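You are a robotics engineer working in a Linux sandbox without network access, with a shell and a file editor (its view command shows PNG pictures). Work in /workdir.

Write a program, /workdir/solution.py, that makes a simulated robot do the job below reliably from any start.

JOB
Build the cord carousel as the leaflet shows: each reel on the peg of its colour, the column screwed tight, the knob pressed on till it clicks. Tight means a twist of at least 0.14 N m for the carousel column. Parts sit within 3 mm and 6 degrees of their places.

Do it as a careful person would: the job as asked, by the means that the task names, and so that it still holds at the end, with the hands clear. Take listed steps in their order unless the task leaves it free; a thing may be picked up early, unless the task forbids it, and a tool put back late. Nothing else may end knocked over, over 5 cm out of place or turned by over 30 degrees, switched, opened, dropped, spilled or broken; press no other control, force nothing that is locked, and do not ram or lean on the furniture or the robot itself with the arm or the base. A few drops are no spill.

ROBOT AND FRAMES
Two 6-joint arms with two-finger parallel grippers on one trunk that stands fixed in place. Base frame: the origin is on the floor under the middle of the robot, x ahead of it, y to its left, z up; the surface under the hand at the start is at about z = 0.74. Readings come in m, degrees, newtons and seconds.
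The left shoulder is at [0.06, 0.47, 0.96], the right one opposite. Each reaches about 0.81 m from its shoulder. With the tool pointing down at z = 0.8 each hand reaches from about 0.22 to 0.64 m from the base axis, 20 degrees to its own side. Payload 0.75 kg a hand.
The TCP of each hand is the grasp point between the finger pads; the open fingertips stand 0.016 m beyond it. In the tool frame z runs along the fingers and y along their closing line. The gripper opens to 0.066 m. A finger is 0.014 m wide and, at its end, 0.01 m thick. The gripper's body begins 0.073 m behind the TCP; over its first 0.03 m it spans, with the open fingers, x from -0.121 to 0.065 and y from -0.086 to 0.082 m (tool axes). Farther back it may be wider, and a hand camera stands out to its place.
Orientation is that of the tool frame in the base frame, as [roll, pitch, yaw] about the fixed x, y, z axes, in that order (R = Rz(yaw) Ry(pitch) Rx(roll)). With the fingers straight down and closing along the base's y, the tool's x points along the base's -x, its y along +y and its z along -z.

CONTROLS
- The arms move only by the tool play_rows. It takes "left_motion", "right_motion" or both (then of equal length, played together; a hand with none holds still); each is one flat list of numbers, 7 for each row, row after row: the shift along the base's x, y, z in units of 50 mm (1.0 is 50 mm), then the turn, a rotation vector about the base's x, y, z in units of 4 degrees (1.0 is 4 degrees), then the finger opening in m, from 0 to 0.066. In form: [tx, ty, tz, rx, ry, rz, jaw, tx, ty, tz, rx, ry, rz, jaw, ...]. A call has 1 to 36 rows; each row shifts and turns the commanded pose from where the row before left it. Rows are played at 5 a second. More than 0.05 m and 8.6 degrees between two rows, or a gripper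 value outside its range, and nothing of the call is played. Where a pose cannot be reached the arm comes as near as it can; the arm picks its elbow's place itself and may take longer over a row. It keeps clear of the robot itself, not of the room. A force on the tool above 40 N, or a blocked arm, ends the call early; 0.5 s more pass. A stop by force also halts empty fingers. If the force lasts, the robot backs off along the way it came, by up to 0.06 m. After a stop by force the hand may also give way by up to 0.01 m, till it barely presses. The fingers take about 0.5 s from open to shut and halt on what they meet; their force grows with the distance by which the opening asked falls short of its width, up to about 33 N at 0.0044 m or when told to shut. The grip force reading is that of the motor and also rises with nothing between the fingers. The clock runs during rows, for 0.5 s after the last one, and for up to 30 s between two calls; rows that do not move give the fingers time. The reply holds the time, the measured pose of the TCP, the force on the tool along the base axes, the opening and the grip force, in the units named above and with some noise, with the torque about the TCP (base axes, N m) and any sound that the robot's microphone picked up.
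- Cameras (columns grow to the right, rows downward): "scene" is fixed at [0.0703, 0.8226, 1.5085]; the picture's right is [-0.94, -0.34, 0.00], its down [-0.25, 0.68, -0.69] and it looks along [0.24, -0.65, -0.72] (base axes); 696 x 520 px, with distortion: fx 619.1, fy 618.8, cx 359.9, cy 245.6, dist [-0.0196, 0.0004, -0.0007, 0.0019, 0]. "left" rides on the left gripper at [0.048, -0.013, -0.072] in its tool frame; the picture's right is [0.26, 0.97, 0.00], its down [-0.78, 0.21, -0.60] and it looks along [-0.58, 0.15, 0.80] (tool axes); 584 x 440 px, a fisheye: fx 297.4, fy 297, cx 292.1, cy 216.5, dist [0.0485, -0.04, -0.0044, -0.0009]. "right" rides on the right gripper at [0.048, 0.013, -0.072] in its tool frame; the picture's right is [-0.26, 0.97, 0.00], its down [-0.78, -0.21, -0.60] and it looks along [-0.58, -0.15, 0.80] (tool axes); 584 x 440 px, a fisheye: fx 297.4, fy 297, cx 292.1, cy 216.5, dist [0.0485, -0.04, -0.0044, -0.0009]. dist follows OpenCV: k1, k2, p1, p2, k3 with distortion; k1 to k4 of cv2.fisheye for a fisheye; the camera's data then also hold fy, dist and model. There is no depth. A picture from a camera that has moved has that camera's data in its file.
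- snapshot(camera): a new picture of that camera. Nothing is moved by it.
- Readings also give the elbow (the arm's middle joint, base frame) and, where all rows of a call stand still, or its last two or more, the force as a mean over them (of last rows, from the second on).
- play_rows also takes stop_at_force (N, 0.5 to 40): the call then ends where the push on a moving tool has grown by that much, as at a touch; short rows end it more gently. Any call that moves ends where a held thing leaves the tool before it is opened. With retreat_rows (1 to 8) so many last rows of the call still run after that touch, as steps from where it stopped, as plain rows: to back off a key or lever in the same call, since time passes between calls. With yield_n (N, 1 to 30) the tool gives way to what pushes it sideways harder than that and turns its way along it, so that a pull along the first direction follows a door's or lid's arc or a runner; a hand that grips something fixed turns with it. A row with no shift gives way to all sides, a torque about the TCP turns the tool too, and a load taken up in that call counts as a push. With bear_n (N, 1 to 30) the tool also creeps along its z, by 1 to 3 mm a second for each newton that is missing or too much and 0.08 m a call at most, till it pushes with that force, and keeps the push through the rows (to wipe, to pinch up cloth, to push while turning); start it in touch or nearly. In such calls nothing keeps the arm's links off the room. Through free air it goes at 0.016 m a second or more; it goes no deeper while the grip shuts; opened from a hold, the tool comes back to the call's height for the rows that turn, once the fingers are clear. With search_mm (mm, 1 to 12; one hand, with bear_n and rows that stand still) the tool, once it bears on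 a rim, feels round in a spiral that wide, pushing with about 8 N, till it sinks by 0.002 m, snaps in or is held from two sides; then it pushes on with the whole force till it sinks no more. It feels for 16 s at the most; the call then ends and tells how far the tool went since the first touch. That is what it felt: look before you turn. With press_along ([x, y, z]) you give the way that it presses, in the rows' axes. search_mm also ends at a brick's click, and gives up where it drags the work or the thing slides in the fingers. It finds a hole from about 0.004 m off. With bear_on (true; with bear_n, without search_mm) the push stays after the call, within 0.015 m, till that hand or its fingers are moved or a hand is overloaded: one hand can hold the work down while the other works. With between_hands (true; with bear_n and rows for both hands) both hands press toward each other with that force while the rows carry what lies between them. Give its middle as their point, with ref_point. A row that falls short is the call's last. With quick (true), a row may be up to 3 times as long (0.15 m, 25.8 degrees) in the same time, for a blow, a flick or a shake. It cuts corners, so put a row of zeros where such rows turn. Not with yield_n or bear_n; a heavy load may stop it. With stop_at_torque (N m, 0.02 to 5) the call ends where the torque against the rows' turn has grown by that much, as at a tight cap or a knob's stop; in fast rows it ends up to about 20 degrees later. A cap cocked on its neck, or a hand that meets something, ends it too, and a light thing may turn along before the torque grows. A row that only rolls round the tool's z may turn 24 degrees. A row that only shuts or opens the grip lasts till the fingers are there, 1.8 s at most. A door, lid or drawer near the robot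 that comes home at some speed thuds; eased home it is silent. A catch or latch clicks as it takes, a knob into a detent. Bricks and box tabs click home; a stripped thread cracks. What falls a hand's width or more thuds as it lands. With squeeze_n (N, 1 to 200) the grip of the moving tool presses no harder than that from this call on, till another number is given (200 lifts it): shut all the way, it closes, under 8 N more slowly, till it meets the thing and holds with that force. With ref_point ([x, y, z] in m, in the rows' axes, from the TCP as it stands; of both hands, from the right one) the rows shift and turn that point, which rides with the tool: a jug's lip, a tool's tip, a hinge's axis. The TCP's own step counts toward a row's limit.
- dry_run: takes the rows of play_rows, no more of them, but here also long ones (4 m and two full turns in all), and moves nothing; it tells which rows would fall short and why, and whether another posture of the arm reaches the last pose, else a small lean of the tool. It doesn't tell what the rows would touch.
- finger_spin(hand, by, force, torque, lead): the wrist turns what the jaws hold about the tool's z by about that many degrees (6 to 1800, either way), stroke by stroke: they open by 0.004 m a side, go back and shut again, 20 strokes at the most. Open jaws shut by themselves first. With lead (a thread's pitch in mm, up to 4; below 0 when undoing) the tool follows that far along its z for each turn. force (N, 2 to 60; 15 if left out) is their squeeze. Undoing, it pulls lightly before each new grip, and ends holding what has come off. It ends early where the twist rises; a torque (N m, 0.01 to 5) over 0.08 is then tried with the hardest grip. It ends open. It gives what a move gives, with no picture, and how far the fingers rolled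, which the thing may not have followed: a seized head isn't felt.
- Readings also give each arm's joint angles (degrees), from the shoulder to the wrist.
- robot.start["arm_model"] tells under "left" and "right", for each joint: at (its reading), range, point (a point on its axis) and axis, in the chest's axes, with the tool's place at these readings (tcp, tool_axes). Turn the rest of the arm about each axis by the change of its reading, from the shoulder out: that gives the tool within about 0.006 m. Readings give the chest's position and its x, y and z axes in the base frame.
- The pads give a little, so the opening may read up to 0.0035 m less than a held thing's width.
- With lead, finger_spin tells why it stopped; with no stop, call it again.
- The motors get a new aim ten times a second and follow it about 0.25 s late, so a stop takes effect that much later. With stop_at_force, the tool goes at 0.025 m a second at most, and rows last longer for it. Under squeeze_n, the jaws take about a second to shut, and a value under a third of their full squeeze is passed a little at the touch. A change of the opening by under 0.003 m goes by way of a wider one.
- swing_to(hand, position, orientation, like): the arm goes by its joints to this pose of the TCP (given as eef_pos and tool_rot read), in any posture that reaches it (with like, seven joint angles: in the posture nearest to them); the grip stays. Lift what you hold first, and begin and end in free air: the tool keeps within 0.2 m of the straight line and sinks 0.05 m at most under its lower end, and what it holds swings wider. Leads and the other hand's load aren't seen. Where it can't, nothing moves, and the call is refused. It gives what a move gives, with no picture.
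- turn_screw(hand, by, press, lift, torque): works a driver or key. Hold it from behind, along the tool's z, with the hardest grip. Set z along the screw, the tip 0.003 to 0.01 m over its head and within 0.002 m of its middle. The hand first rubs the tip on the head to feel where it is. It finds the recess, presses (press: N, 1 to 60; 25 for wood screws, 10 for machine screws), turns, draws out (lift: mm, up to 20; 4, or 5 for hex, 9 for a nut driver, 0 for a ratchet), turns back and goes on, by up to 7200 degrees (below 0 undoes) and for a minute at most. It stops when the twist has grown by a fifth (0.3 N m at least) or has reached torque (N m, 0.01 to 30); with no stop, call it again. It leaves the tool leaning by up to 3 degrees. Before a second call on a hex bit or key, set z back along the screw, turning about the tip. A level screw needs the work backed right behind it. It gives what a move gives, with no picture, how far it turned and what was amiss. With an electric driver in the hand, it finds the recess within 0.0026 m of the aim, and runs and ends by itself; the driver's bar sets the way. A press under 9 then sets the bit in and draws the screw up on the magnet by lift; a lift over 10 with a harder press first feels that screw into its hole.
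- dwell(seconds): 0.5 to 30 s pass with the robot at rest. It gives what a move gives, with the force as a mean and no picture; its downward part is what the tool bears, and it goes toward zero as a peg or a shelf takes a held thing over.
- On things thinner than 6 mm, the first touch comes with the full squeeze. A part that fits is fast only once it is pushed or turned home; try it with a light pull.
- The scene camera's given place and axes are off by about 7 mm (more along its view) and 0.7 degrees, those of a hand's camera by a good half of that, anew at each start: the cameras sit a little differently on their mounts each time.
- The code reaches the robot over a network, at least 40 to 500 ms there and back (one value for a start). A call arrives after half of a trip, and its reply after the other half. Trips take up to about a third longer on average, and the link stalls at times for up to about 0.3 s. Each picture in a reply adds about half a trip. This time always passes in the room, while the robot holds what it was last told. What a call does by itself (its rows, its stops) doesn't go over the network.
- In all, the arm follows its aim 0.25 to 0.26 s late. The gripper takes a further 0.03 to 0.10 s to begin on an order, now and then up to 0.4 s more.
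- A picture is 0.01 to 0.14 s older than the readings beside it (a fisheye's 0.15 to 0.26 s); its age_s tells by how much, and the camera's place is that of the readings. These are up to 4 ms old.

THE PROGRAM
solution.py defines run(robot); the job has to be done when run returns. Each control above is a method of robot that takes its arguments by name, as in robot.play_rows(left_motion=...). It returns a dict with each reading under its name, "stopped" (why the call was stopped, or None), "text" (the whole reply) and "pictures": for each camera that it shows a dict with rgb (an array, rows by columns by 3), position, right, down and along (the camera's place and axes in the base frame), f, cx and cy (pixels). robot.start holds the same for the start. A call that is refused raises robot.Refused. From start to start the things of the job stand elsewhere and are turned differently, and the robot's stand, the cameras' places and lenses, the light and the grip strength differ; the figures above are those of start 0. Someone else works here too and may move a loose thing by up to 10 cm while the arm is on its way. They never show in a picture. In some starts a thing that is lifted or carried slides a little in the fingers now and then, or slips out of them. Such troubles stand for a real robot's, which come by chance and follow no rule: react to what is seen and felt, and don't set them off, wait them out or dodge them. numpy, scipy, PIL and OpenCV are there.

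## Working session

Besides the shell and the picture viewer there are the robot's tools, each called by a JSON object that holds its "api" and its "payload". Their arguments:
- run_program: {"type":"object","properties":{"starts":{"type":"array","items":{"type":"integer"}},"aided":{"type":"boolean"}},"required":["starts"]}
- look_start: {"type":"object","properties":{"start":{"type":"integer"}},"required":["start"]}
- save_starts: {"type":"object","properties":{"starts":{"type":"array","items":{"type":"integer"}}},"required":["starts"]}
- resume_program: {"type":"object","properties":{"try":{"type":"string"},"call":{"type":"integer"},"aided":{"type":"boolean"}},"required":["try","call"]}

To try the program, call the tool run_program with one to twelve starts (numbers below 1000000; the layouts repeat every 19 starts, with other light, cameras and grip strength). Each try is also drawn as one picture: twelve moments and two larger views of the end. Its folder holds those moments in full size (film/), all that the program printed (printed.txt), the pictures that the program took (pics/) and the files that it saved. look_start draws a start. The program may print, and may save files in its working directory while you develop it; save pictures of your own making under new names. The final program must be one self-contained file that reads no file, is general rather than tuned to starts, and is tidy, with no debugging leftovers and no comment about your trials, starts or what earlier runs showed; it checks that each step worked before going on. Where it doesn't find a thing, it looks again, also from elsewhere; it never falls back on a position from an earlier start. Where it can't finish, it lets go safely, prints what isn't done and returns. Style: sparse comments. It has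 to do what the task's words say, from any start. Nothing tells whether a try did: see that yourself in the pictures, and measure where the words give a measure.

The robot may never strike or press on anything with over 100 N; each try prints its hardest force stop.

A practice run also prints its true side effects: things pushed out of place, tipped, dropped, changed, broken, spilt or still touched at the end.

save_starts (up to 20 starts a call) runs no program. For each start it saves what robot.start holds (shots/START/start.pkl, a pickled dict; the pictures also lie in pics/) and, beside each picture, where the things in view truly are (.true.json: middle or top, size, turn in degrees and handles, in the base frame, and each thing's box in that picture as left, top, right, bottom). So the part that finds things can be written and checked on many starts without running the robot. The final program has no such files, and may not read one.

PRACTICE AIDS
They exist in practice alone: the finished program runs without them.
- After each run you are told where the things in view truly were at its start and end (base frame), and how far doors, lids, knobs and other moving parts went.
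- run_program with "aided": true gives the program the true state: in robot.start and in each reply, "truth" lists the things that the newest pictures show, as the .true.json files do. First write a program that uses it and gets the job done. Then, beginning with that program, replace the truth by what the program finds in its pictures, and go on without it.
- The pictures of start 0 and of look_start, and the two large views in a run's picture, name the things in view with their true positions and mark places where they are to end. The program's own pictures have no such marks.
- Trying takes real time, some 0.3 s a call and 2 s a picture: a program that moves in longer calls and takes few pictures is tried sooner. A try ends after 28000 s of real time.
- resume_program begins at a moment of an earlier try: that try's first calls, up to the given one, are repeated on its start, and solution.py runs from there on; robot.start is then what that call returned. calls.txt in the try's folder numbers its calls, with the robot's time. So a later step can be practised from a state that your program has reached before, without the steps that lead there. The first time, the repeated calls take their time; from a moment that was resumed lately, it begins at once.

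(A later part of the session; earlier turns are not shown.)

```bash
cd /workdir; cat src/a_arm.py src/b_hand.py
```

```text
"""Builds the cord carousel with two soft arms and their hand cameras. Units: metres and degrees."""
from contextlib import suppress
from copy import copy
from itertools import product

import cv2
import numpy as np
from scipy.optimize import least_squares, linear_sum_assignment
from scipy.spatial.transform import Rotation

TABLE = 0.74
OPEN = 0.066
UP = np.array([0.0, 0.0, 1.0])
DOWN = np.diag([-1.0, 1.0, -1.0])
norm = np.linalg.norm


class Trouble(Exception):
    """A step did not work out."""


class Setback(Exception):
    """A move did not work out and is to be planned anew."""


def rx(a):
    c, s = np.cos(np.radians(a)), np.sin(np.radians(a))
    return np.array([[1, 0, 0], [0, c, -s], [0, s, c]])


def ry(a):
    c, s = np.cos(np.radians(a)), np.sin(np.radians(a))
    return np.array([[c, 0, s], [0, 1, 0], [-s, 0, c]])


def rz(a):
    c, s = np.cos(np.radians(a)), np.sin(np.radians(a))
    return np.array([[c, -s, 0], [s, c, 0], [0, 0, 1]])


def turn(vector):
    return cv2.Rodrigues(np.radians(np.asarray(vector, float)))[0]


def turn_of(R):
    return Rotation.from_matrix(R).as_rotvec(degrees=True)


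def swing(a, b):
    """The shortest turn that takes one direction to another."""
    axis = np.cross(a, b)
    return turn(axis / (norm(axis) + 1e-12) * np.degrees(np.arctan2(norm(axis), a @ b)))


def wrap(a, period=360):
    return (a + period / 2) % period - period / 2


def bearing(v):
    return np.degrees(np.arctan2(v[1], v[0]))


def tool(heading, tilt):
    """Fingers down and closing level, leaning outward by tilt toward heading."""
    return rz(heading) @ ry(-tilt) @ DOWN


# ---------------------------------------------------------------- arms

UPPER, OFFSET, FORE, HAND = 0.3, 0.0596, 0.3, 0.2
LIMITS = np.array([[-175, 175], [-104, 70], [2, 178], [-175, 175], [-105, 126], [-175, 175]])
FLANGE = ry(90)


class Arm:
    """Kinematics. The errors are joint zeros (6), base pose (6) and camera mount (6), in degrees and mm."""

    def __init__(self, side):
        self.side = side
        self.sign = 1 if side == "right" else -1
        self.shoulder = np.array([0.06, -0.47 * self.sign, 0.96])
        self.errors, self.caution = np.zeros(18), 0.0
        self.mount = np.array([0.0483, 0.0129 * self.sign, -0.0721]), rz(90 + 14.85 * self.sign) @ rx(-36.67)

    def elbow(self, q):
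        return self.shoulder + rz(self.sign * q[0]) @ ry(q[1]) @ [OFFSET, 0, UPPER]

    def forward(self, q):
        R = rz(self.sign * q[0]) @ ry(q[1] + q[2] - 90)
        p = self.elbow(q) + FORE * R[:, 0]
        R = R @ rx(self.sign * q[3]) @ ry(q[4]) @ rx(self.sign * q[5])
        return p + HAND * R[:, 0], R @ FLANGE

    def inverse(self, p, R):
        w = p - HAND * R[:, 2] - self.shoulder
        upper, d = np.hypot(UPPER, OFFSET), norm(w)
        crook = np.degrees(np.arctan2(OFFSET, UPPER))
        at_shoulder = np.degrees(np.arccos(np.clip((upper**2 + d**2 - FORE**2) / (2 * upper * d), -1, 1)))
        at_elbow = np.degrees(np.arccos(np.clip((upper**2 + FORE**2 - d**2) / (2 * upper * FORE), -1, 1)))
        q1 = np.degrees(np.arctan2(np.hypot(w[0], w[1]), w[2])) - at_shoulder - crook
        q2 = 180 - at_elbow + crook
        M = (rz(bearing(w)) @ ry(q1 + q2 - 90)).T @ R @ FLANGE.T
        q3, q4, q5 = np.degrees([np.arctan2(M[1, 0], -M[2, 0]), np.arccos(np.clip(M[0, 0], -1, 1)),
                                 np.arctan2(M[0, 1], M[0, 2])])
        return np.array([self.sign * bearing(w), q1, q2, self.sign * q3, q4, self.sign * q5])

    def pose(self, q, errors=None):
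        """Where the tool truly is at these joint readings."""
        e = self.errors if errors is None else errors
        p, R = self.forward(q + e[:6])
        B = turn(e[9:12])
        return B @ (p - self.shoulder) + self.shoulder + e[6:9] / 1000, B @ R

    def joints(self, p, R):
        """The joint readings at which the tool truly is at this pose."""
        e = self.errors
        B = turn(e[9:12])
        return self.inverse(B.T @ (p - self.shoulder - e[6:9] / 1000) + self.shoulder, B.T @ R) - e[:6]

    def lens(self, errors=None):
        e = self.errors if errors is None else errors
        return self.mount[0] + e[12:15] / 1000, turn(e[15:18]) @ self.mount[1]

    def camera(self, q, errors=None):
        p, R = self.pose(q, errors)
        place, axes = self.lens(errors)
        return p + R @ place, R @ axes

    def slack(self, p, R):
        """Roughly the degrees left to the nearest joint limit, straight elbow or straight wrist."""
        q = self.joints(p, R)
        low, high = np.sort([q, q + self.errors[:6]], axis=0)
        return min((np.minimum(q - LIMITS[:, 0], LIMITS[:, 1] - q)[[0, 2, 3, 4, 5]]).min() - 5,
                   0.75 * (LIMITS[1, 1] - 0.5 - high[1]), low[2] - 27, 0.7 * (low[4] - 9))

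    def berth(self, p, R, balls):
        """How far balls that ride with the tool stay from the robot's own front, as the robot reckons it."""
        p, R = self.forward(self.joints(p, R))
        x, _, z = (p + balls[:, :3] @ R.T).T - balls[:, 3]
        return (x - np.interp(z, [0.825, 0.835, 0.9, 0.95], [0.2, 0.168, 0.168, 0.1])).min() - self.caution

    def heading(self, p):
        return bearing(np.asarray(p)[:2] - self.shoulder[:2])


class Hand(Arm):
    """Moves an arm to true poses. The command leads each joint by what gravity and friction hold it back."""

    def __init__(self, robot, side):
        super().__init__(side)
        self.robot = robot
        self.jaw = OPEN
        self.aim = None
        self.held = self.hold = None
        self.learned, self.heard, self.knocks = np.zeros((2, 6)), "", 0
        self.read(robot.start)

    def read(self, reply):
        self.reply = reply
        self.heard += str(reply.get("heard", ""))
        R = Rotation.from_euler("xyz", reply[self.side + "_tool_rot"], degrees=True).as_matrix()
        self.q = self.inverse(np.array(reply[self.side + "_eef_pos"]), R)
        self.p, self.R = self.pose(self.q)
        self.opening = reply[self.side + "_opening"]
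        if self.held:
            self.held.p, self.held.R = self.p + self.R @ self.hold[0], self.R @ self.hold[1]

    def take(self, part):
        """From now on the part rides with the tool."""
        self.held, self.hold = part, (self.R.T @ (part.p - self.p), self.R.T @ part.R)

    def grip(self, jaw, **options):
        self.jaw = min(jaw, OPEN)
        for _ in range(2):
            if not self.rows([[0, 0, 0, 0, 0, 0, self.jaw]] * 4, **options):
                break

    def twist(self):
        """The torque that resists a clockwise turn of the tool."""
        return -float(self.reply[self.side + "_ft_torque"] @ self.R[:, 2])

    def push(self):
        return self.reply[self.side + "_wrist_force"][2]

    def carrying(self, at, R, axis=UP):
        """The pose near R in which the held part is at a place, upright or along another axis."""
        R = swing(R @ self.hold[1][:, 2], axis) @ R
        return at - R @ self.hold[0], R

    def lags(self, q):
        """Reading minus command of each joint while it turns backward and forward."""
        forearm = FORE * np.sin(np.radians(q[1] + q[2]))
        reach = forearm + OFFSET * np.cos(np.radians(q[1])) + UPPER * np.sin(np.radians(q[1]))
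        sag = np.array([0, 2.9 * reach - 0.3, 1.4 * forearm, 0, 0.05, 0])
        friction = np.array([0.1, 0.1 + 1.5 * reach, 0.42, 0.2, 0.22, 0.2])
        return np.array([sag + friction, sag - friction]) + self.learned

    def resync(self):
        """Gives the arm a known command again, where it stands."""
        p, R = self.forward(self.q - self.lags(self.q).mean(0))
        angles = Rotation.from_matrix(R).as_euler("xyz", degrees=True).tolist()
        for rise in (0, 0.005, 0.012, 0.025):
            try:
                self.read(self.robot.swing_to(hand=self.side, position=(p + rise * UP).tolist(), orientation=angles))
            except self.robot.Refused:
                continue
            self.aim = p + rise * UP, R
            return
        self.aim = p, R

    def rows(self, rows, **options):
        """Plays rows. Tells why they were cut short, if they were."""
        before = self.p
        self.read(self.robot.play_rows(**{self.side + "_motion": np.ravel(rows).tolist()}, **options))
        why = self.reply["stopped"] or ("out of reach" in self.reply["text"] and "out of reach")
        self.caution += 0.006 * ("robot's body" in self.reply["text"])
        self.knocks += "passed its limit" in str(why)
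        if self.held and (self.opening < GRIPS[self.held.kind][0] / 2 or "left the tool" in str(why)):
            part, self.held = self.held, None
            part.p, part.R, part.lost = np.r_[(0.8 * part.p + 0.2 * before)[:2], TABLE], np.eye(3), True
            self.resync()
            raise Setback(f"the {part} slipped out of the fingers")
        if why:
            self.resync()
        return why

    def play(self, aims, **options):
        rows, (p0, R0) = [], self.aim
        for p, R in aims:
            n = int(max(norm(p - p0) / 0.049, norm(turn_of(R @ R0.T)) / 8.5)) + 1
            rows += [[*(p - p0) / 0.05 / n, *turn_of(R @ R0.T) / 4 / n, self.jaw]] * n
            p0, R0 = p, R
        for k in range(0, len(rows), 36):
            why = self.rows(rows[k:k + 36], **options)
            if why:
                raise Setback(f"the {self.side} arm was held up: {why}")
        self.aim = p0, R0

    def feel(self):
        """Presses the held part down and feels round for its hole."""
        if not self.rows([[0, 0, 0, 0, 0, 0, self.jaw]] * 3, bear_n=8, search_mm=5, press_along=[0, 0, -1]):
            self.resync()

    def follow(self, poses, rest=0, free=True, **options):
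        """Plays true poses, one a row, but with more rows where the elbow is nearly straight."""
        q0, aims = self.q, []
        lag = self.q - self.inverse(*self.aim)
        travel = np.zeros(6)
        for pose in poses:
            q = self.joints(*pose)
            step = q - q0
            back, forth = self.lags(q)
            share = np.clip(abs(step) / 0.04 - 0.25, 0, 1)
            lag = lag + share * (np.where(step > 0, forth, back) - lag)
            travel = np.where(step * travel > 0, travel, 0) + step
            rows = int(7 * abs(step[2]) / max(min(q[2], q0[2]) - 20, 10)) + 1
            aims += [self.forward(q - lag - step * k / rows) for k in range(rows)[::-1]]
            q0 = q
        self.play(aims + aims[-1:] * rest, **options)
        if free:
            for j in np.flatnonzero(abs(travel) > 0.05):
                way, miss = int(travel[j] > 0), np.clip(self.q[j] - q0[j], -0.6, 0.6)
                self.learned[way, j] += 0.5 * miss
                self.learned[1 - way, j] += 0.2 * miss

    def path(self, start, end, step, arc=False):
        """Poses from start to end, along a line or round the shoulder, easing in and out."""
        (p0, R0), (p1, R1) = start, end
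        sweep = wrap(self.heading(p1) - self.heading(p0)) if arc else 0
        near = rz(-sweep) @ (p1 - self.shoulder) + self.shoulder
        spin = turn_of(R0.T @ rz(-sweep) @ R1)
        length = np.hypot(norm(near - p0), np.radians(sweep) * norm((p0 + near)[:2] / 2 - self.shoulder[:2]))
        n = int(1.3 * max(length / step, norm(spin) / 7, norm(turn_of(R0.T @ R1)) / 7)) + 1
        poses = []
        for t in np.arange(1, n + 1) / n:
            t = 0.4 * t + 0.6 * t * t * (3 - 2 * t)
            Z = rz(t * sweep)
            poses.append((Z @ (p0 + t * (near - p0) - self.shoulder) + self.shoulder, Z @ R0 @ turn(t * spin)))
        return poses

    def move(self, p, R=None, step=0.04, arc=False, **options):
        end = np.asarray(p, float), self.R if R is None else R
        self.follow(self.path((self.p, self.R), end, step, arc), **options)

    def settle(self, p, R, point, tolerance, tries=4):
        """Corrects until a point that rides with the tool is within tolerance of its aim, seen from above."""
        for k in range(tries + 1):
            miss = self.p + self.R @ point - p - R @ point
            if k == tries or (norm(miss[:2]) < tolerance and abs(miss[2]) < 0.001 + tolerance):
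                return norm(miss[:2])
            self.follow([(p, R)], rest=1)
```

```bash
cd /workdir; cat src/f_job.py | sed -n 1,340p
```

```text
# ---------------------------------------------------------------- the job

STEPS = ([("ring", None), ("large", None)] + [("reel", colour) for colour in TIERS["large"]]
         + [("column", None), ("screw", None), ("small", None)] + [("reel", colour) for colour in TIERS["small"]] + [("knob", None)])
# Over the table: where a part's underside meets its shaft, and where it comes to sit.
SEATS = {"ring": (0.0693, 0.022), "large": (0.0693, 0.032), "column": (0.0693, 0.062), "small": (0.1505, 0.113),
         "knob": (0.1505, 0.138)}
SCREWED = 0.057
TWO_ENDED = ("reel", "ring")


def in_hand(hand, part, scale):
    """The spread of a part between the fingers."""
    x, y, z = hand.R.T
    lever = (part.p - hand.p) * 1000
    shifts = [np.r_[way, 0, 0, 0] for way in (x, 0.4 * y, z)]
    turns = [1.5 * y, 0.5 * np.cross(y, part.R[:, 2])] + [part.R[:, 2]] * (part.kind in TIERS)
    return scale * np.array(shifts + [np.r_[np.radians(np.cross(way, lever)), way] for way in turns]).T


class Job:
    def __init__(self, robot):
        self.robot = robot
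        self.hands = [Hand(robot, "left"), Hand(robot, "right")]
        self.parts, self.wall, self.steps = [], 1.0, list(STEPS)
        self.active = self.top = self.ground = None

    def the(self, kind, colour=None):
        return next(part for part in self.parts if (part.kind, part.colour) == (kind, colour))

    def others(self, *parts):
        return [other for other in self.parts if other not in parts and (other.fitted or not other.lost)]

    # ------------------------------------------------------------ moving

    def park(self, hand):
        p = np.array(PARK[hand.side])
        self.active = hand
        self.travel(hand, (p, tool(hand.heading(p), 0)), 0)
        self.active = None

    def travel(self, hand, goal, rest=2):
        if self.active not in (None, hand):
            self.park(self.active)
        self.active, balls = hand, tool_balls(max(hand.jaw, hand.opening))
        if hand.held:
            load = part_balls(hand.held)
            balls = np.vstack([balls, np.c_[hand.hold[0] + load[:, :3] @ hand.hold[1].T, load[:, 3]]])
        room = Room(self.others(hand.held), self.wall)
        hand.follow(route(hand, goal, room, balls, 0.03 if hand.held else 0.04), rest=rest)

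    # ------------------------------------------------------------ looking

    def look(self, hand):
        return View(hand, self.robot.snapshot(camera=hand.side)["pictures"][hand.side])

    def survey(self):
        """Looks the table over with both hands, and again from other places if that was not enough."""
        for hand in self.hands:
            hand.resync()
        self.park(self.hands[0])
        for shift in (0, 1, -1):
            views = []
            for hand in self.hands[::-1]:
                for *p, beyond, tilt in SURVEY[hand.side]:
                    p = p + shift * np.array([0.015, 0.025, 0])
                    with suppress(Setback):
                        hand.move(p, tool(hand.heading(p) + beyond + 12 * shift, tilt), arc=True, rest=2)
                    views.append(self.look(hand))
                self.park(hand)
            try:
                self.parts = read_scene(views, self.hands)
                break
            except Trouble:
                if shift == -1:
                    raise
        self.top = self.the("foot")
        self.top.fitted = True
        self.wall = max(part.p[0] + part.radius for part in self.parts) + 0.025
        self.ground = cv2.convexHull(np.float32([(part.p + part.radius * rz(a)[:, 0])[:2]
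                                                 for part in self.parts for a in range(0, 360, 20)]))
        note("survey", self)

    def sight(self, view, part, mm, degrees, least=0.3):
        """Fits a part to a picture and tells whether it shows there."""
        was, scene = (part.p, part.R), self.others()
        for again in (False, True):
            seek([view], part, scene, sliding(part, mm, degrees))
            adjust([view], [part], scene, [sliding(part, mm, degrees)])
            R = part.R
            if part is self.top and not again:
                spin([view], part, scene, 0.06)
            if np.allclose(part.R, R):
                break
        merit = match([view], part, scene)
        note("sight", self, view, part, was, merit)
        if merit[0] < least:
            part.p, part.R = was
        self.align()
        return merit[0] >= least

    def align(self):
        for part in self.parts:
            if part.fitted:
                part.p = np.r_[self.top.p[:2], part.p[2]]

    def confirm(self, view, part, mm=2, degrees=3):
        if not self.sight(view, part, mm, degrees):
            part.lost = True
            raise Setback(f"the {part} is not where it should be")

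    def review(self, view, near):
        """Checks the loose parts round a place that a picture shows well. Tells whether they are all there."""
        gone = []
        for part in self.others():
            if not part.fitted and norm((part.p - near)[:2]) < 0.15 + part.radius:
                merit, count = match([view], part, self.others())
                if count > 70 and merit < 0.25 and not self.sight(view, part, 3, 4, 0.28):
                    gone.append(part)
        for part in gone:
            part.lost = True
        return not gone

    def inspect(self, view, hand):
        """Measures how the held part sits in the fingers."""
        part, fits = hand.held, []
        was = part.p, part.R
        for scale in (1, 3):
            part.p, part.R = was
            seek([view], part, self.parts, in_hand(hand, part, 1.5 * scale))
            adjust([view], [part], self.parts, [in_hand(hand, part, scale)])
            fits.append((match([view], part, self.parts)[0] - 0.02 * scale, part.p, part.R))
        merit, part.p, part.R = max(fits, key=lambda fit: fit[0])
        note("inspect", self, view, part, was, tuple(f[0] for f in fits))
        hand.take(part)

    def posts(self, point, count):
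        """Hands and clear poses, well apart, from which a camera has a good sight of a point."""
        room, balls, options, chosen = Room(self.others(), self.wall), tool_balls(OPEN), [], []
        for hand, beyond, tilt in product(self.hands, range(-90, 91, 30), (-20, 0, 20, 35)):
            (place, axes), R = hand.lens(), tool(hand.heading(point) + beyond, tilt)
            eye = point - 0.21 * R @ axes @ [0, -0.3, 1]
            p = eye - R @ place
            p[2] = max(p[2], TABLE + 0.14)
            if hand.slack(p, R) > 3 and hand.berth(p, R, BODY) > 0 and room.gap(hand, p, R, balls) > 0.03:
                options.append((awkwardness(hand, p, R) + 4 * (hand is not self.active), eye, hand, (p, R)))
        for option in sorted(options, key=lambda option: option[0]):
            if all(norm(option[1] - other[1]) > 0.08 for other in chosen):
                chosen.append(option)
        return [option[2:] for option in chosen[:count]]

    def tour(self, posts):
        views = []
        for hand, pose in sorted(posts, key=lambda post: post[0] is not self.active):
            hand.jaw = OPEN
            with suppress(Setback):
                self.travel(hand, pose)
            views.append(self.look(hand))
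            if not self.top.lost and match(views[-1:], self.top, self.others())[1] > 250:
                self.sight(views[-1], self.top, 2, 3)
        return views

    def locate(self, part, views):
        """The part as these pictures and, if it does not just stand on the table, some closer ones show it."""
        scene = [other for other in self.others() if not (part.fitted and other.fitted)]
        found = proposals(views, part.placed([0, 0, part.p[2] if part.fitted else TABLE]), scene, 3)
        note("find", str(part), [(round(float(g), 2), f.p * 1000) for g, f in found])
        if found and found[0][0] > (0.35 if part.fitted else 0.55):
            return found[0][1]
        if part.fitted:
            return None
        cells = np.array([xy for xy in GRID[::3, ::3].reshape(-1, 2)
                          if xy[0] < self.wall + 0.05 and cv2.pointPolygonTest(self.ground, xy, True) > -0.12])
        merit, guess = max(found + hunt(views, part, scene, cells, part.p, 0.08), key=lambda f: f[0])
        note("hunt", merit, guess.middle() * 1000, guess.lean())
        if merit < 0.25:
            return None
        views[:] = self.tour(self.posts(guess.middle(), 3)) or views
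        merit, guess = hunt(views, part, scene, cells, guess.middle(), 0.012)[0]
        note("close", merit, guess.middle() * 1000, guess.lean())
        if part.kind in TWO_ENDED and guess.lean() > 90:
            guess.flip()
        if guess.lean() < (3 if part.kind in TIERS else 9) and beneath(guess.p, scene) < TABLE + 0.001 > guess.p[2] - 0.01:
            guess = guess.placed([*guess.middle()[:2], TABLE])
        return guess if merit > 0.38 else None

    def find(self, part):
        """Looks for a lost part round its last known place, and then ever farther off."""
        last = np.r_[part.p[:2], beneath(part.p, self.others())]
        places = [np.r_[xy, TABLE] for xy in GRID[30::100, ::100].reshape(-1, 2)
                  if cv2.pointPolygonTest(self.ground, xy, True) > -0.06]
        for place in [last] + sorted(places, key=lambda p: norm(p - last)):
            views = self.tour(self.posts(place, 3 if place is last else 2))
            found = views and self.locate(part, views)
            if found:
                part.p, part.R, part.astray, part.lost = found.p, found.R, found.astray, False
                self.align()
                adjust(views, [part], self.others(), [sliding(part, 3, 3)])
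                for view in views:
                    self.review(view, part.p)
                note("found", self, view, part, (last, part.R), part.lean(), part.astray)
                return
        raise Trouble(f"the {part} is not to be found")

    # ------------------------------------------------------------ planning

    def seat(self, part):
        """Where a part comes to sit, and how far above that it meets its shaft or peg."""
        if part.kind == "reel":
            return self.top.peg(self.top.pegs.index(part.colour)) + PLATE * UP, SHAPE["peg"][-1, 1] - PLATE
        entry, height = SEATS[part.kind]
        return np.r_[self.top.p[:2], TABLE + height], entry - height

    def threaded(self, part):
        at, depth = self.seat(part)
        return norm((part.p - at)[:2]) < 0.006 and -0.007 < part.p[2] - at[2] < depth - 0.002

    def seated(self, part):
        return part.kind != "knob" and self.threaded(part) and part.lean() < 8 and part.p[2] < self.seat(part)[0][2] + 0.007

    def ways(self, part, scene, spare=WIDE, rise=0.05):
        return {hand: stances(hand, part, scene, self.wall, spare, rise) for hand in self.hands}

    def spots(self, part, scene):
        """Places on the table for a part, with a cost for crowding and the parts that are in the way."""
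        for x, y in GRID[::12, ::12].reshape(-1, 2):
            if cv2.pointPolygonTest(self.ground, (x, y), True) < part.radius - 0.005:
                continue
            p = np.array([x, y, TABLE])
            gaps = [norm((other.middle() - p)[:2]) - part.radius - other.radius - 0.02 * (other.kind == "foot") for other in scene]
            blocking = [other for other, gap in zip(scene, gaps) if gap < 0.012]
            if not any(other.fitted or other.radius >= part.radius / 2 for other in blocking):
                yield 4 * len(blocking) + sum(max(0, 1 - gap / 0.05) ** 2 for gap in gaps if gap >= 0.012), p, blocking

    def detour(self, part, puts, coming):
        """The best place to set a part down, to be taken on from there when the coming parts are in place too."""
        takes, scene, found = self.ways(part, self.others()), self.others(part) + coming, []
        if not any(takes.values()):
            return None
        guesses = [(cost + sum(min(least_cost(hand, p, ways[hand]) for hand in self.hands) for ways in (takes, puts)), cost, p, blocking)
                   for cost, p, blocking in self.spots(part, scene) if part.astray or norm(p - part.p) > 0.015]
        for guess, cost, p, blocking in sorted(guesses, key=lambda g: g[0])[:40]:
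            if guess > min((f[0] for f in found), default=1e3) - 0.2 * len(found):
                break
            there = part.placed(p)
            ways = self.ways(there, [other for other in scene if other not in blocking] + [there])
            first, second = pairing(takes, ways), pairing(ways, puts)
            if first and second:
                found.append((cost + first[0] + second[0], there, blocking, first))
        return min(found, key=lambda f: f[0], default=None)

    def onward(self, part):
        """A rough stand-in for the stances at the carousel, for a part whose turn comes later."""
        there = np.r_[self.top.p[:2], TABLE + 0.1]
        return {hand: {tilt: (min(least_cost(hand, there, {tilt: ((tilt / 20) ** 2, 0)}) / 2, 8), 0) for tilt in TILTS}
                for hand in self.hands}

    def effort(self, part, scene):
        return min((cost for ways in self.ways(part, scene).values() for cost, _ in ways.values()), default=np.inf)

    def set_aside(self, part, coming):
        way = self.detour(part, self.onward(part), coming)
        if way:
            self.relay(part, way)
        else:
            self.unblock(part, coming)

    def unblock(self, part, coming):
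        """Moves away a neighbour that keeps the hands from a part."""
        for other in sorted(self.others(part), key=lambda other: norm(other.p - part.p))[:6]:
            if not other.fitted and self.effort(part, self.others(other)) < self.effort(part, self.parts):
                zone = Part("large", part.p)
                zone.fitted = True
                way = self.detour(other, self.onward(other), coming + [zone])
                if way:
                    return self.relay(other, way)
        raise Trouble(f"there is no way to move the {part}")

    def relay(self, part, way):
        _, there, blocking, (_, hand, tilt, take, put) = way
        note("relay", str(part), round(way[0], 1), there.p * 1000, [str(b) for b in blocking], hand, tilt)
        if blocking:
            there.fitted = True
            return self.set_aside(blocking[0], [there] + self.coming())
        self.pick(hand, part, take)
        self.set_down(hand, there, put[1])

    def rescue(self, part):
        """One move toward standing a part that is astray on the table again."""
        coming = self.coming()
        way = self.detour(part, self.onward(part), coming)
        if part.kind in TWO_ENDED and part.lean() > 60:
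            part.flip()
            other = self.detour(part, self.onward(part), coming)
            if other and (not way or other[0] < way[0]):
                way = other
            else:
                part.flip()
        if way:
            self.relay(part, way)
        elif not self.lay(part):
            self.unblock(part, coming)

    def lay(self, part):
        """Moves a lying part to an open place where it can be stood up. Tells whether there is one."""
        scene, lying = self.others(part), part.R[:, 2]
        grips = [grasp(part, heading, tilt) for heading in range(0, 360, 12) for tilt in (-90, -75, -60, 60, 75, 90)]
        if part.kind == "reel":
            turns = [tool(bearing(lying) + side, tilt) for side in (-90, 90) for tilt in range(-30, 46, 15)]
            turns = [swing(R[:, 1], lying * np.sign(R[:, 1] @ lying)) @ R for R in turns]
            grips += [(part.middle() - 0.019 * R[:, 2], R) for R in turns]
        takes = [(best_stance(hand, part, grips, Room(self.others(), self.wall), WIDE, 0.05), hand) for hand in self.hands]
        for (_, take), hand in sorted([option for option in takes if option[0]], key=lambda option: option[0][0]):
            spots = [(cost + 10 * abs(norm((p - hand.shoulder)[:2]) - 0.45) + 2 * norm(p - part.p), p)
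                     for cost, p, blocking in self.spots(part, scene) if not blocking]
            for (_, p), beyond in product(sorted(spots, key=lambda spot: spot[0])[:30], (0, 180, 40, -40, 140, -140)):
                axis = rz(hand.heading(p) + beyond)[:, 0]
                Z = rz(bearing(axis) - bearing(lying))
                Z = swing(Z @ lying, axis) @ Z
                there = part.placed(p + part.radius * UP - part.height / 2 * axis, Z @ part.R)
                put = there.p + Z @ (take[0] - part.p), Z @ take[1]
                if best_stance(hand, there, [put], Room(scene, self.wall), WIDE, 0.05) and self.effort(there, scene) < 7:
                    note("lay", str(part), hand, p * 1000, beyond)
                    self.pick(hand, part, take)
                    self.set_down(hand, there, put[1])
                    return True
        return False

    def coming(self):
        """The carousel as it will be when its next tier is full, at two turns."""
        kind = "small" if self.the("large").fitted and len(self.the("large").loaded) == 5 else "large"
        tiers = [Part(kind, np.r_[self.top.p[:2], TABLE + SEATS[kind][1]], rz(a)) for a in (0, 36)]
        for tier in tiers:
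            tier.loaded, tier.fitted = set(range(5)), True
        return tiers

    def make_room(self):
        """Moves away what the next tier would cover or shut in. Tells whether there was nothing to do."""
```

```bash
cd /workdir; cat src/f_job.py | sed -n 341,660p; cat src/g_run.py src/d_views.py build.py
```

```text
        coming = self.coming()
        for part in self.parts:
            far = norm((part.p - self.top.p)[:2])
            if part.fitted or part.kind == coming[0].kind or far > 0.3:
                continue
            if (far < coming[0].radius + part.radius + 0.003
                    or self.effort(part, self.parts + coming) > self.effort(part, self.parts) + 4):
                self.set_aside(part, coming)
                return False
        return True

    # ------------------------------------------------------------ handling

    def pick(self, hand, part, pose):
        width, shift, R = GRIPS[part.kind][0], (pose[0] - part.p) @ part.R, part.R.T @ pose[1]

        def stance():
            return part.p + part.R @ shift, part.R @ R

        hand.jaw = min(width + WIDE, OPEN)
        self.travel(hand, backed(part.kind, *pose))
        view = self.look(hand)
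        self.confirm(view, part, 2, 2)
        if not self.review(view, part.p):
            raise Setback(f"something near the {part} has been moved")
        hand.move(*stance(), step=0.02, rest=2)
        self.confirm(self.look(hand), part, 1, 1)
        note("grasp", hand, (hand.p - stance()[0]) * 1000)
        hand.settle(*stance(), np.zeros(3), 0.0015, 2)
        hand.grip(0)
        note("shut", hand, hand.opening * 1000)
        if not width - 0.008 < hand.opening < width + 0.003:
            part.lost = True
            hand.grip(width + WIDE)
            raise Setback(f"the grip on the {part} failed")
        hand.take(part)
        hand.move(hand.p + (0.035 if part.astray else 0.02) * UP, step=0.015, rest=2)
        self.inspect(self.look(hand), hand)

    def let_go(self, hand, level):
        """Leaves the held part where it is, on a level, and draws back for a look at it."""
        part, hand.held = hand.held, None
        hand.grip(GRIPS[part.kind][0] + LOOSE)
        part.astray = part.lean() > 45
        if not part.astray:
            part.p, part.R = np.r_[part.p[:2], level], rz(bearing(part.R[:, 0]))
        hand.move(*backed(part.kind, hand.p, hand.R), step=0.015, rest=2)
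        return self.look(hand)

    def set_down(self, hand, there, R):
        part = hand.held
        self.travel(hand, hand.carrying(there.p + 0.015 * UP, R, there.R[:, 2]))
        self.inspect(self.look(hand), hand)
        hand.move(*hand.carrying(there.p + 0.006 * UP, R, there.R[:, 2]), step=0.008)
        for z in (0.0015, 0.004, 0.007):
            hand.move(*hand.carrying(there.p - z * UP, R, there.R[:, 2]), step=0.008, free=False, rest=1)
            note("set", hand, (part.p - there.p) * 1000)
            if part.p[2] - there.p[2] < 0.0015:
                break
        self.confirm(self.let_go(hand, TABLE), part, 1.5, 2)

    def aim(self, hand, R, sight):
        """Brings the held part just over its shaft or peg, which a turntable would hide from sight."""
        part = hand.held
        at, depth = self.seat(part)
        if sight:
            sides = [hand.carrying(at + (depth + 0.025) * UP + 0.025 * side * R[:, 1], R) for side in (hand.sign, -hand.sign)]
            self.travel(hand, max(sides, key=lambda pose: hand.slack(*pose) > -1 and hand.berth(*pose, BODY) > 0))
            view = self.look(hand)
            self.inspect(view, hand)
            self.confirm(view, self.top)
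            at, depth = self.seat(part)
        self.travel(hand, hand.carrying(at + (depth + 0.016) * UP, R), 0)
        hand.move(*hand.carrying(at + (depth + 0.006) * UP, R), step=0.008, rest=2)
        self.inspect(self.look(hand), hand)
        note("over", hand, (part.p - at - depth * UP) * 1000)
        hand.settle(*hand.carrying(at + (depth + 0.004) * UP, R), hand.hold[0], 0.0007)
        note("settled", hand, (part.p - at - depth * UP) * 1000)

    def lower(self, hand, R):
        """Slides the held part home, never aiming far below where it is. Tells whether it got there."""
        part = hand.held
        at, depth = self.seat(part)

        def sink(z):
            try:
                hand.move(*hand.carrying(at + z * UP, R), step=0.008, free=False, rest=1)
            except Setback:
                if not hand.held:
                    raise
            note("down", hand, (part.p - at) * 1000, round(z * 1000), hand.reply[hand.side + "_wrist_force"])
            return part.p[2] - at[2]

        height, floor, may_feel = part.p[2] - at[2], -0.002, part.kind != "reel"
        for _ in range(14):
            before, z = height, max(height - 0.01, floor)
            height = sink(z)
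            floor = -0.005 if z == floor else floor
            if before - height < 0.002 and height - z > 0.0065 or hand.push() > 22:
                if not may_feel or height < 0.0035:
                    break
                hand.feel()
                note("felt", hand, (part.p - at) * 1000)
                height, floor, may_feel = part.p[2] - at[2], -0.002, False
                if height < 0.003:
                    break
            if height < 0.002 or "snap" in hand.heard:
                break
        if part.kind == "knob":
            for z in np.arange(floor, -0.025, -0.003):
                if "snap" in hand.heard or hand.push() > 27 or sink(z) > 0.006:
                    break
            hand.resync()
            return "snap" in hand.heard
        if abs(height) > 0.002:
            self.inspect(self.look(hand), hand)
        return part.p[2] - at[2] < 0.004

    def insert(self, hand, R):
        part, hand.heard = hand.held, ""
        for attempt in range(3):
            self.aim(hand, R, part.kind not in TIERS)
            if self.lower(hand, R):
                view = self.let_go(hand, self.seat(part)[0][2])
                if part.kind != "knob":
                    self.confirm(view, part, 1.5, 2)
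                return
            at, depth = self.seat(part)
            hand.move(hand.p + (at[2] + depth + 0.012 - part.p[2]) * UP, step=0.01, free=False)
        raise Setback(f"the {part} does not slide home")

    def put_back(self, hand):
        """Sets the held part down on the nearest free place."""
        part = hand.held
        tilt = -np.degrees(np.arctan2(*hand.hold[1][[0, 2], 2] * [1, -1]))
        scene = self.others(part)
        spots = [(cost + 10 * norm(p - part.p), p) for cost, p, blocking in self.spots(part, scene) if not blocking]
        for _, p in sorted(spots, key=lambda spot: spot[0]):
            for _, put in stances(hand, part.placed(p), scene, self.wall, WIDE, 0.05, [tilt]).values():
                return self.set_down(hand, part.placed(p), put[1])
        raise Trouble(f"there is no room to put the {part} down")

    def mount(self, part):
        """Makes a part one with the carousel."""
        part.fitted, part.astray = True, False
        part.p, part.R = self.seat(part)[0], rz(bearing(part.R[:, 0]))
        if part.kind in TIERS:
            part.axial, self.top.axial, self.top = self.top.axial, [], part
            return
        self.parts.remove(part)
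        if part.kind == "reel":
            self.top.loaded.add(self.top.pegs.index(part.colour))
        else:
            self.top.axial.append((part.kind, part.p[2]))

    def fit(self, part):
        """One move toward fitting a part. Tells whether it is on."""
        if self.seated(part):
            return True
        at, depth = self.seat(part)
        puts = self.ways(part.placed(at), self.others(part), LOOSE, depth + 0.02)
        plan = pairing(self.ways(part, self.parts), puts)
        note("plan", str(part), plan and (round(float(plan[0]), 1), plan[1].side, plan[2]))
        if not plan or plan[0] > 10:
            way = self.detour(part, puts, [])
            if way and (not plan or way[0] + 4 < plan[0]):
                self.relay(part, way)
                return False
        if not plan:
            self.unblock(part, self.coming())
            return False
        _, hand, _, take, put = plan
        if part.kind in TIERS:
            hand.jaw = OPEN
            self.travel(hand, (put[0] + (depth + 0.02) * UP, put[1]))
            self.confirm(self.look(hand), self.top)
        self.pick(hand, part, take)
        self.insert(hand, put[1])
        return True

    # ------------------------------------------------------------ the column

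    def strokes(self, flange):
        """The hand, tilt and range of headings for the longest clear stroke round the column."""
        room, balls, options = Room(self.parts, self.wall, flange[2] - 0.016), tool_balls(0.048), []
        for hand in self.hands:
            for tilt in TILTS[:5]:
                clear = []
                for beyond in range(-140, 141, 10):
                    R = tool(hand.heading(flange) + beyond, tilt)
                    good = min(hand.slack(flange + z * UP, R) for z in (0, 0.06)) > 0 and room.gap(hand, flange, R, balls) > 0.003
                    clear = clear + [hand.heading(flange) + beyond] if good else []
                    options.append((min(len(clear), 8) + len(clear) / 100 - tilt / 10, hand, tilt, clear))
        _, hand, tilt, clear = max(options, key=lambda option: option[0])
        if len(clear) < 6:
            raise Trouble("the column is out of reach")
        return hand, tilt, clear[-1], clear[0]

    def screw(self):
        """Runs the column down with a light grip till it resists, then tightens it with the full grip."""
        flange = np.r_[self.top.p[:2], TABLE + SCREWED + 0.053]
        hand, tilt, first, last = self.strokes(flange)
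        note("strokes", hand, tilt, first - last)

        def heading():
            return (first + last) / 2 + wrap(bearing(hand.R[:, 1]) - 90 - (first + last) / 2)

        def swivel(start, end, **options):
            n = int(abs(end - start) / 7) + 1
            hand.follow([(flange, tool(a, tilt)) for a in np.linspace(start, end, n + 1)[1:]], **options)

        def tighten():
            rest, at, twists = hand.twist(), first, [0.0]
            note("shut", hand, hand.opening * 1000, (hand.p - flange) * 1000, rest)
            while at > first - 36 and (len(twists) < 3 or max(twists[-2:]) > 0.17) and not (twists[-1] > 0.4 and len(twists) > 2):
                step = 1 if twists[-1] > 0.28 else 2
                swivel(at, at - step, free=False)
                at -= step
                twists.append(hand.twist() - rest)
            note("twists", np.array(twists) * 100)
            return min(twists[-2:]) > 0.2 and twists[-1] > 0.28

        def run_down():
            hand.grip(0, squeeze_n=10)
            ends = np.linspace(heading(), last, int((heading() - last) / 48) + 2)
            for start, end in zip(ends, ends[1:]):
                try:
                    swivel(start, end, free=False, stop_at_torque=0.1)
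                except Setback:
                    return
                finally:
                    note("ran", round(first - heading()), hand.twist(), (hand.p - flange) * 1000, hand.reply[hand.side + "_grasp_force"])
                if hand.twist() > 0.17 or norm((hand.p - flange)[:2]) > 0.003:
                    return

        hand.jaw = 0.048
        self.travel(hand, (flange + 0.065 * UP, tool(first, tilt)))
        turned = 0
        while turned < 2600:
            self.confirm(self.look(hand), self.top)
            flange[:2] = self.top.p[:2]
            hand.move(flange, tool(first, tilt), step=0.015)
            hand.settle(flange, tool(first, tilt), np.zeros(3), 0.0007, 2)
            hand.grip(0, squeeze_n=200)
            tight = tighten()
            if not tight:
                run_down()
            hand.grip(0.048, squeeze_n=200)
            if tight:
                hand.move(flange + 0.06 * UP, step=0.015)
                hand.resync()
                self.top.axial[-1] = "column", TABLE + SCREWED
                return True
            turned += max(first - heading(), 40)
            swivel(heading(), first, rest=2)
        raise Trouble("the column does not get tight")

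    # ------------------------------------------------------------ the whole

    def tidy(self, due):
        """One move toward empty hands and every part in its known place. Tells whether there was nothing to do."""
        for hand in self.hands:
            if due and hand.held is due and self.threaded(due):
                due.lost = True
                self.let_go(hand, due.p[2])
            elif hand.held:
                self.put_back(hand)
        while any(part.lost for part in self.parts):
            self.find(max((part for part in self.parts if part.lost), key=lambda part: part.radius))
        strays = [part for part in self.parts if part.astray and not (part is due and self.seated(part))]
        if strays:
            self.rescue(max(strays, key=lambda part: part.middle()[2]))
        return not strays

    def persist(self, step, due=None):
        """Repeats a step until it reports that it is done."""
        for _ in range(25):
            try:
                if self.tidy(due) and step():
                    return
            except Setback as setback:
                note("setback", str(setback))
                if sum(hand.knocks for hand in self.hands) > 6:
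                    raise Trouble(setback) from None
        raise Trouble("too many setbacks")

    def build(self):
        while self.steps:
            kind, colour = self.steps[0]
            if kind in ("large", "column"):
                self.persist(self.make_room)
            if kind == "screw":
                self.persist(self.screw)
            else:
                part = self.the(kind, colour)
                self.persist(lambda: self.fit(part), part)
                self.mount(part)
            self.steps.pop(0)

    def withdraw(self):
        """Sets down what is still held, or lowers it onto what is beneath, and takes the hands clear."""
        for hand in self.hands:
            with suppress(Trouble, Setback, self.robot.Refused):
                if hand.held:
                    self.put_back(hand)
            with suppress(Setback, self.robot.Refused):
                if hand.held:
                    hand.move(np.r_[hand.p[:2], TABLE + 0.02], step=0.01, free=False, stop_at_force=15)
            with suppress(Trouble, Setback, self.robot.Refused):
                if hand.jaw == 0:
                    hand.held = None
                    hand.grip(hand.opening + LOOSE)
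                if hand is self.active:
                    self.park(hand)


def run(robot):
    job = Job(robot)
    try:
        job.survey()
        job.build()
        print("The carousel is built: reels on their pegs, column tight, knob clicked.")
    except (Trouble, Setback, robot.Refused) as trouble:
        left = ("tightening the column" if kind == "screw" else str(Part(kind, UP, colour=colour)) for kind, colour in job.steps)
        print(f"Stopped because {trouble}. Not done: {', '.join(left)}.")
    finally:
        job.withdraw()

PARK = {"left": (0.22, 0.65, 1.0), "right": (0.3, -0.5, 1.0)}
# x, y, z of the tool, its heading beyond the arm's own, its tilt
SURVEY = {
    "right": [(0.26, 0.0, 0.99, -40, -10), (0.36, 0.0, 0.95, 40, 20), (0.44, -0.14, 0.97, 40, 35),
              (0.37, -0.11, 0.91, 70, -10), (0.5, -0.21, 0.98, 10, -10), (0.5, -0.12, 0.99, -30, 20),
              (0.42, -0.08, 0.96, -70, 25), (0.42, -0.26, 0.98, -70, -10), (0.31, -0.23, 0.99, -30, -15),
              (0.18, -0.22, 0.95, 0, -10), (0.41, -0.35, 0.99, -10, -15)],
    "left": [(0.3, 0.19, 0.93, 40, -10), (0.31, 0.03, 0.99, 50, -15), (0.46, 0.05, 0.97, 70, 25),
             (0.39, 0.14, 0.96, -40, 25), (0.45, 0.18, 0.96, -60, 30), (0.46, 0.34, 1.0, 0, -20),
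             (0.49, 0.44, 0.99, 30, -20), (0.44, 0.43, 0.95, 30, 35), (0.46, 0.43, 0.95, -30, 15),
             (0.29, 0.4, 0.99, -20, -10), (0.26, 0.46, 0.99, 10, -20)],
}
import glob,re
s=''.join(open(f).read() for f in sorted(glob.glob('/workdir/src/*.py')))
s=re.sub(r' *finally:\n *note\(.*\n','',s)
s=re.sub(r'(?m)^ *note\(.*\n','',s)
assert 'note(' not in s
compile(s,'s','exec'); open('/workdir/solution.py','w').write(s); print(s.count('\n'),'lines')
```

```bash
cd /workdir; cat lg.py; python lg.py runs/025_start123 right 488 500; echo; python lg.py runs/025_start131 left 62 80; sed -n '/^476 /,/^540 /p' runs/025_start123/notes.txt | cut -c1-200
```

```text
import pickle,sys,numpy as np
np.set_printoptions(precision=2,suppress=True,linewidth=200)
L=[e for e in pickle.load(open(f'runs/{sys.argv[1]}/log.pkl','rb')) if e[0] not in('fit','state')]
side=sys.argv[2]
for n in range(int(sys.argv[3]),int(sys.argv[4])+1):
    name,k,r=L[n]; m=k.get(side+'_motion')
    print(n,name,{a:b for a,b in k.items() if 'motion' not in a},'' if m is None else (len(m)//7,np.reshape(m,(-1,7))[:,:6].sum(0)*([50]*3+[4]*3),m[-1]))
    if side+'_eef_pos' in r: print('    ',r['t'],*[r[side+'_'+a] for a in('eef_pos','joint angles','wrist_force','ft_torque','opening','grasp_force')])

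476 919 plan small turntable (3.1, 'right', 23)
480 941 sight p105 large turntable [ 0.2 -0.4  0. ] [ 0.   0.  -0.1] (0.7, 617.0)
482 948 sight p106 small turntable [0.1 0.5 0. ] [0.  0.  0.1] (0.69, 426.0)
484 950 sight p107 small turntable [0.  0.4 0. ] [ 0.  0. -0.] (0.67, 471.0)
484 950 grasp right [3.4 0.  1.3]
487 955 shut right 27.2
489 956 inspect p108 small turntable [-0.5  0.8 -0.3] [ 0.2 -0.5  0.2] (0.7, 0.66)
493 969 inspect p109 small turntable [0.2 0.4 0.4] [-0.2  0.   0. ] (0.69, 0.65)
493 969 over right [-0.6 -1.2 -0.7]
494 971 ! play_rows stopped in row 2 (right hand): the force on the tool passed its limit at 40 N (the readings are from after the stop); the commanded pose is now the measured one 
495 972 setback the right arm was held up: stopped in row 2 (right hand): the force on the tool passed its limit at 40 N (the readings are from after the stop); the commanded pose is now the measured 
500 980 sight p111 large turntable [-0.2 -0.5  0. ] [ 0.   0.  -1.7] (0.06, 601.0)
502 984 sight p112 large turntable [ 1.3 -0.3  0. ] [   0.     0.  -146.5] (0.12, 556.0)
504 990 sight p113 large turntable [ 0.4 -0.   0. ] [  0.    0.  -71.3] (0.08, 557.0)
504 990 find small turntable [(-0.26, array([445.1, 538.9, 740. ]))]
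504 990 hunt 0.78 [464.   44.7 865.7] 0.07
506 1020 sight p114 large turntable [-0.  -0.6  0. ] [0. 0. 0.] (0.05, 659.0)
508 1024 sight p115 large turntable [ 0.1 -0.4  0. ] [ 0.   0.  -0.6] (0.16, 645.0)
510 1029 sight p116 large turntable [ 0.1 -0.3  0. ] [0.  0.  0.2] (0.12, 633.0)
510 1029 close 0.45 [464.5  44.8 860.7] 3.32
510 1029 found p116 small turntable [  1.7   1.2 -39.3] [0. 0. 0.] 3.08 True
510 1029 plan green reel (2.9, 'right', 23)
512 1060 sight p117 green reel [0.1 0.7 0. ] [0. 0. 0.] (0.69, 195.0)
514 1062 sight p118 green reel [2.3 1.  0. ] [0. 0. 0.] (0.58, 258.0)
514 1062 grasp right [-0.9  0.4 -0.4]
515 1064 shut right 48.3
517 1066 inspect p119 green reel [-2.5  1.3  1.2] [-0.2 -2.2  0.1] (0.68, 0.64)
519 1074 inspect p120 green reel [-0.1  0.2  0.4] [-0.1 -0.1  0. ] (0.67, 0.63)
519 1074 sight p120 small turntable [1.4 0.2 0. ] [0.  0.  0.1] (0.61, 360.0)
522 1078 inspect p121 green reel [ 0.3  0.3 -0.2] [ 0.2 -0.  -0.1] (0.68, 0.64)
522 1078 over right [ 0.6 -1.1  6.2]
524 1081 settled right [ 0.5 -0.2  4.4]
525 1082 down right [-0.1 -0.  18.3] 20 [1.5, 1.3, 2.8]
526 1083 down right [ 0.1 -0.   9.6] 8 [14.7, 22.8, 0.4]
527 1085 down right [0.  0.6 0.1] 0 [15.5, 23.1, 0.1]
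530 1088 sight p122 green reel [-0.3 -1.1  0. ] [0. 0. 0.] (0.62, 195.0)
530 1088 plan teal reel (0.4, 'left', 8)
533 1101 sight p123 teal reel [0.2 0.3 0. ] [0. 0. 0.] (0.82, 183.0)
535 1103 sight p124 teal reel [0.5 0.4 0. ] [0. 0. 0.] (0.59, 249.0)
535 1103 grasp left [-3.4  0.9 -0.9]
538 1107 shut left 46.9
540 1109 inspect p125 teal reel [-1.   0.4 -0.5] [-0.5 -1.7  0.1] (0.75, 0.71)Traceback (most recent call last):
  File "/workdir/lg.py", line 3, in <module>
    L=[e for e in pickle.load(open(f'runs/{sys.argv[1]}/log.pkl','rb')) if e[0] not in('fit','state')]
                              ~~~~^^^^^^^^^^^^^^^^^^^^^^^^^^^^^^^^^^^^
FileNotFoundError: [Errno 2] No such file or directory: 'runs/runs/025_start123/log.pkl'
Traceback (most recent call last):
  File "/workdir/lg.py", line 3, in <module>
    L=[e for e in pickle.load(open(f'runs/{sys.argv[1]}/log.pkl','rb')) if e[0] not in('fit','state')]
                              ~~~~^^^^^^^^^^^^^^^^^^^^^^^^^^^^^^^^^^^^
FileNotFoundError: [Errno 2] No such file or directory: 'runs/runs/025_start131/log.pkl'
```

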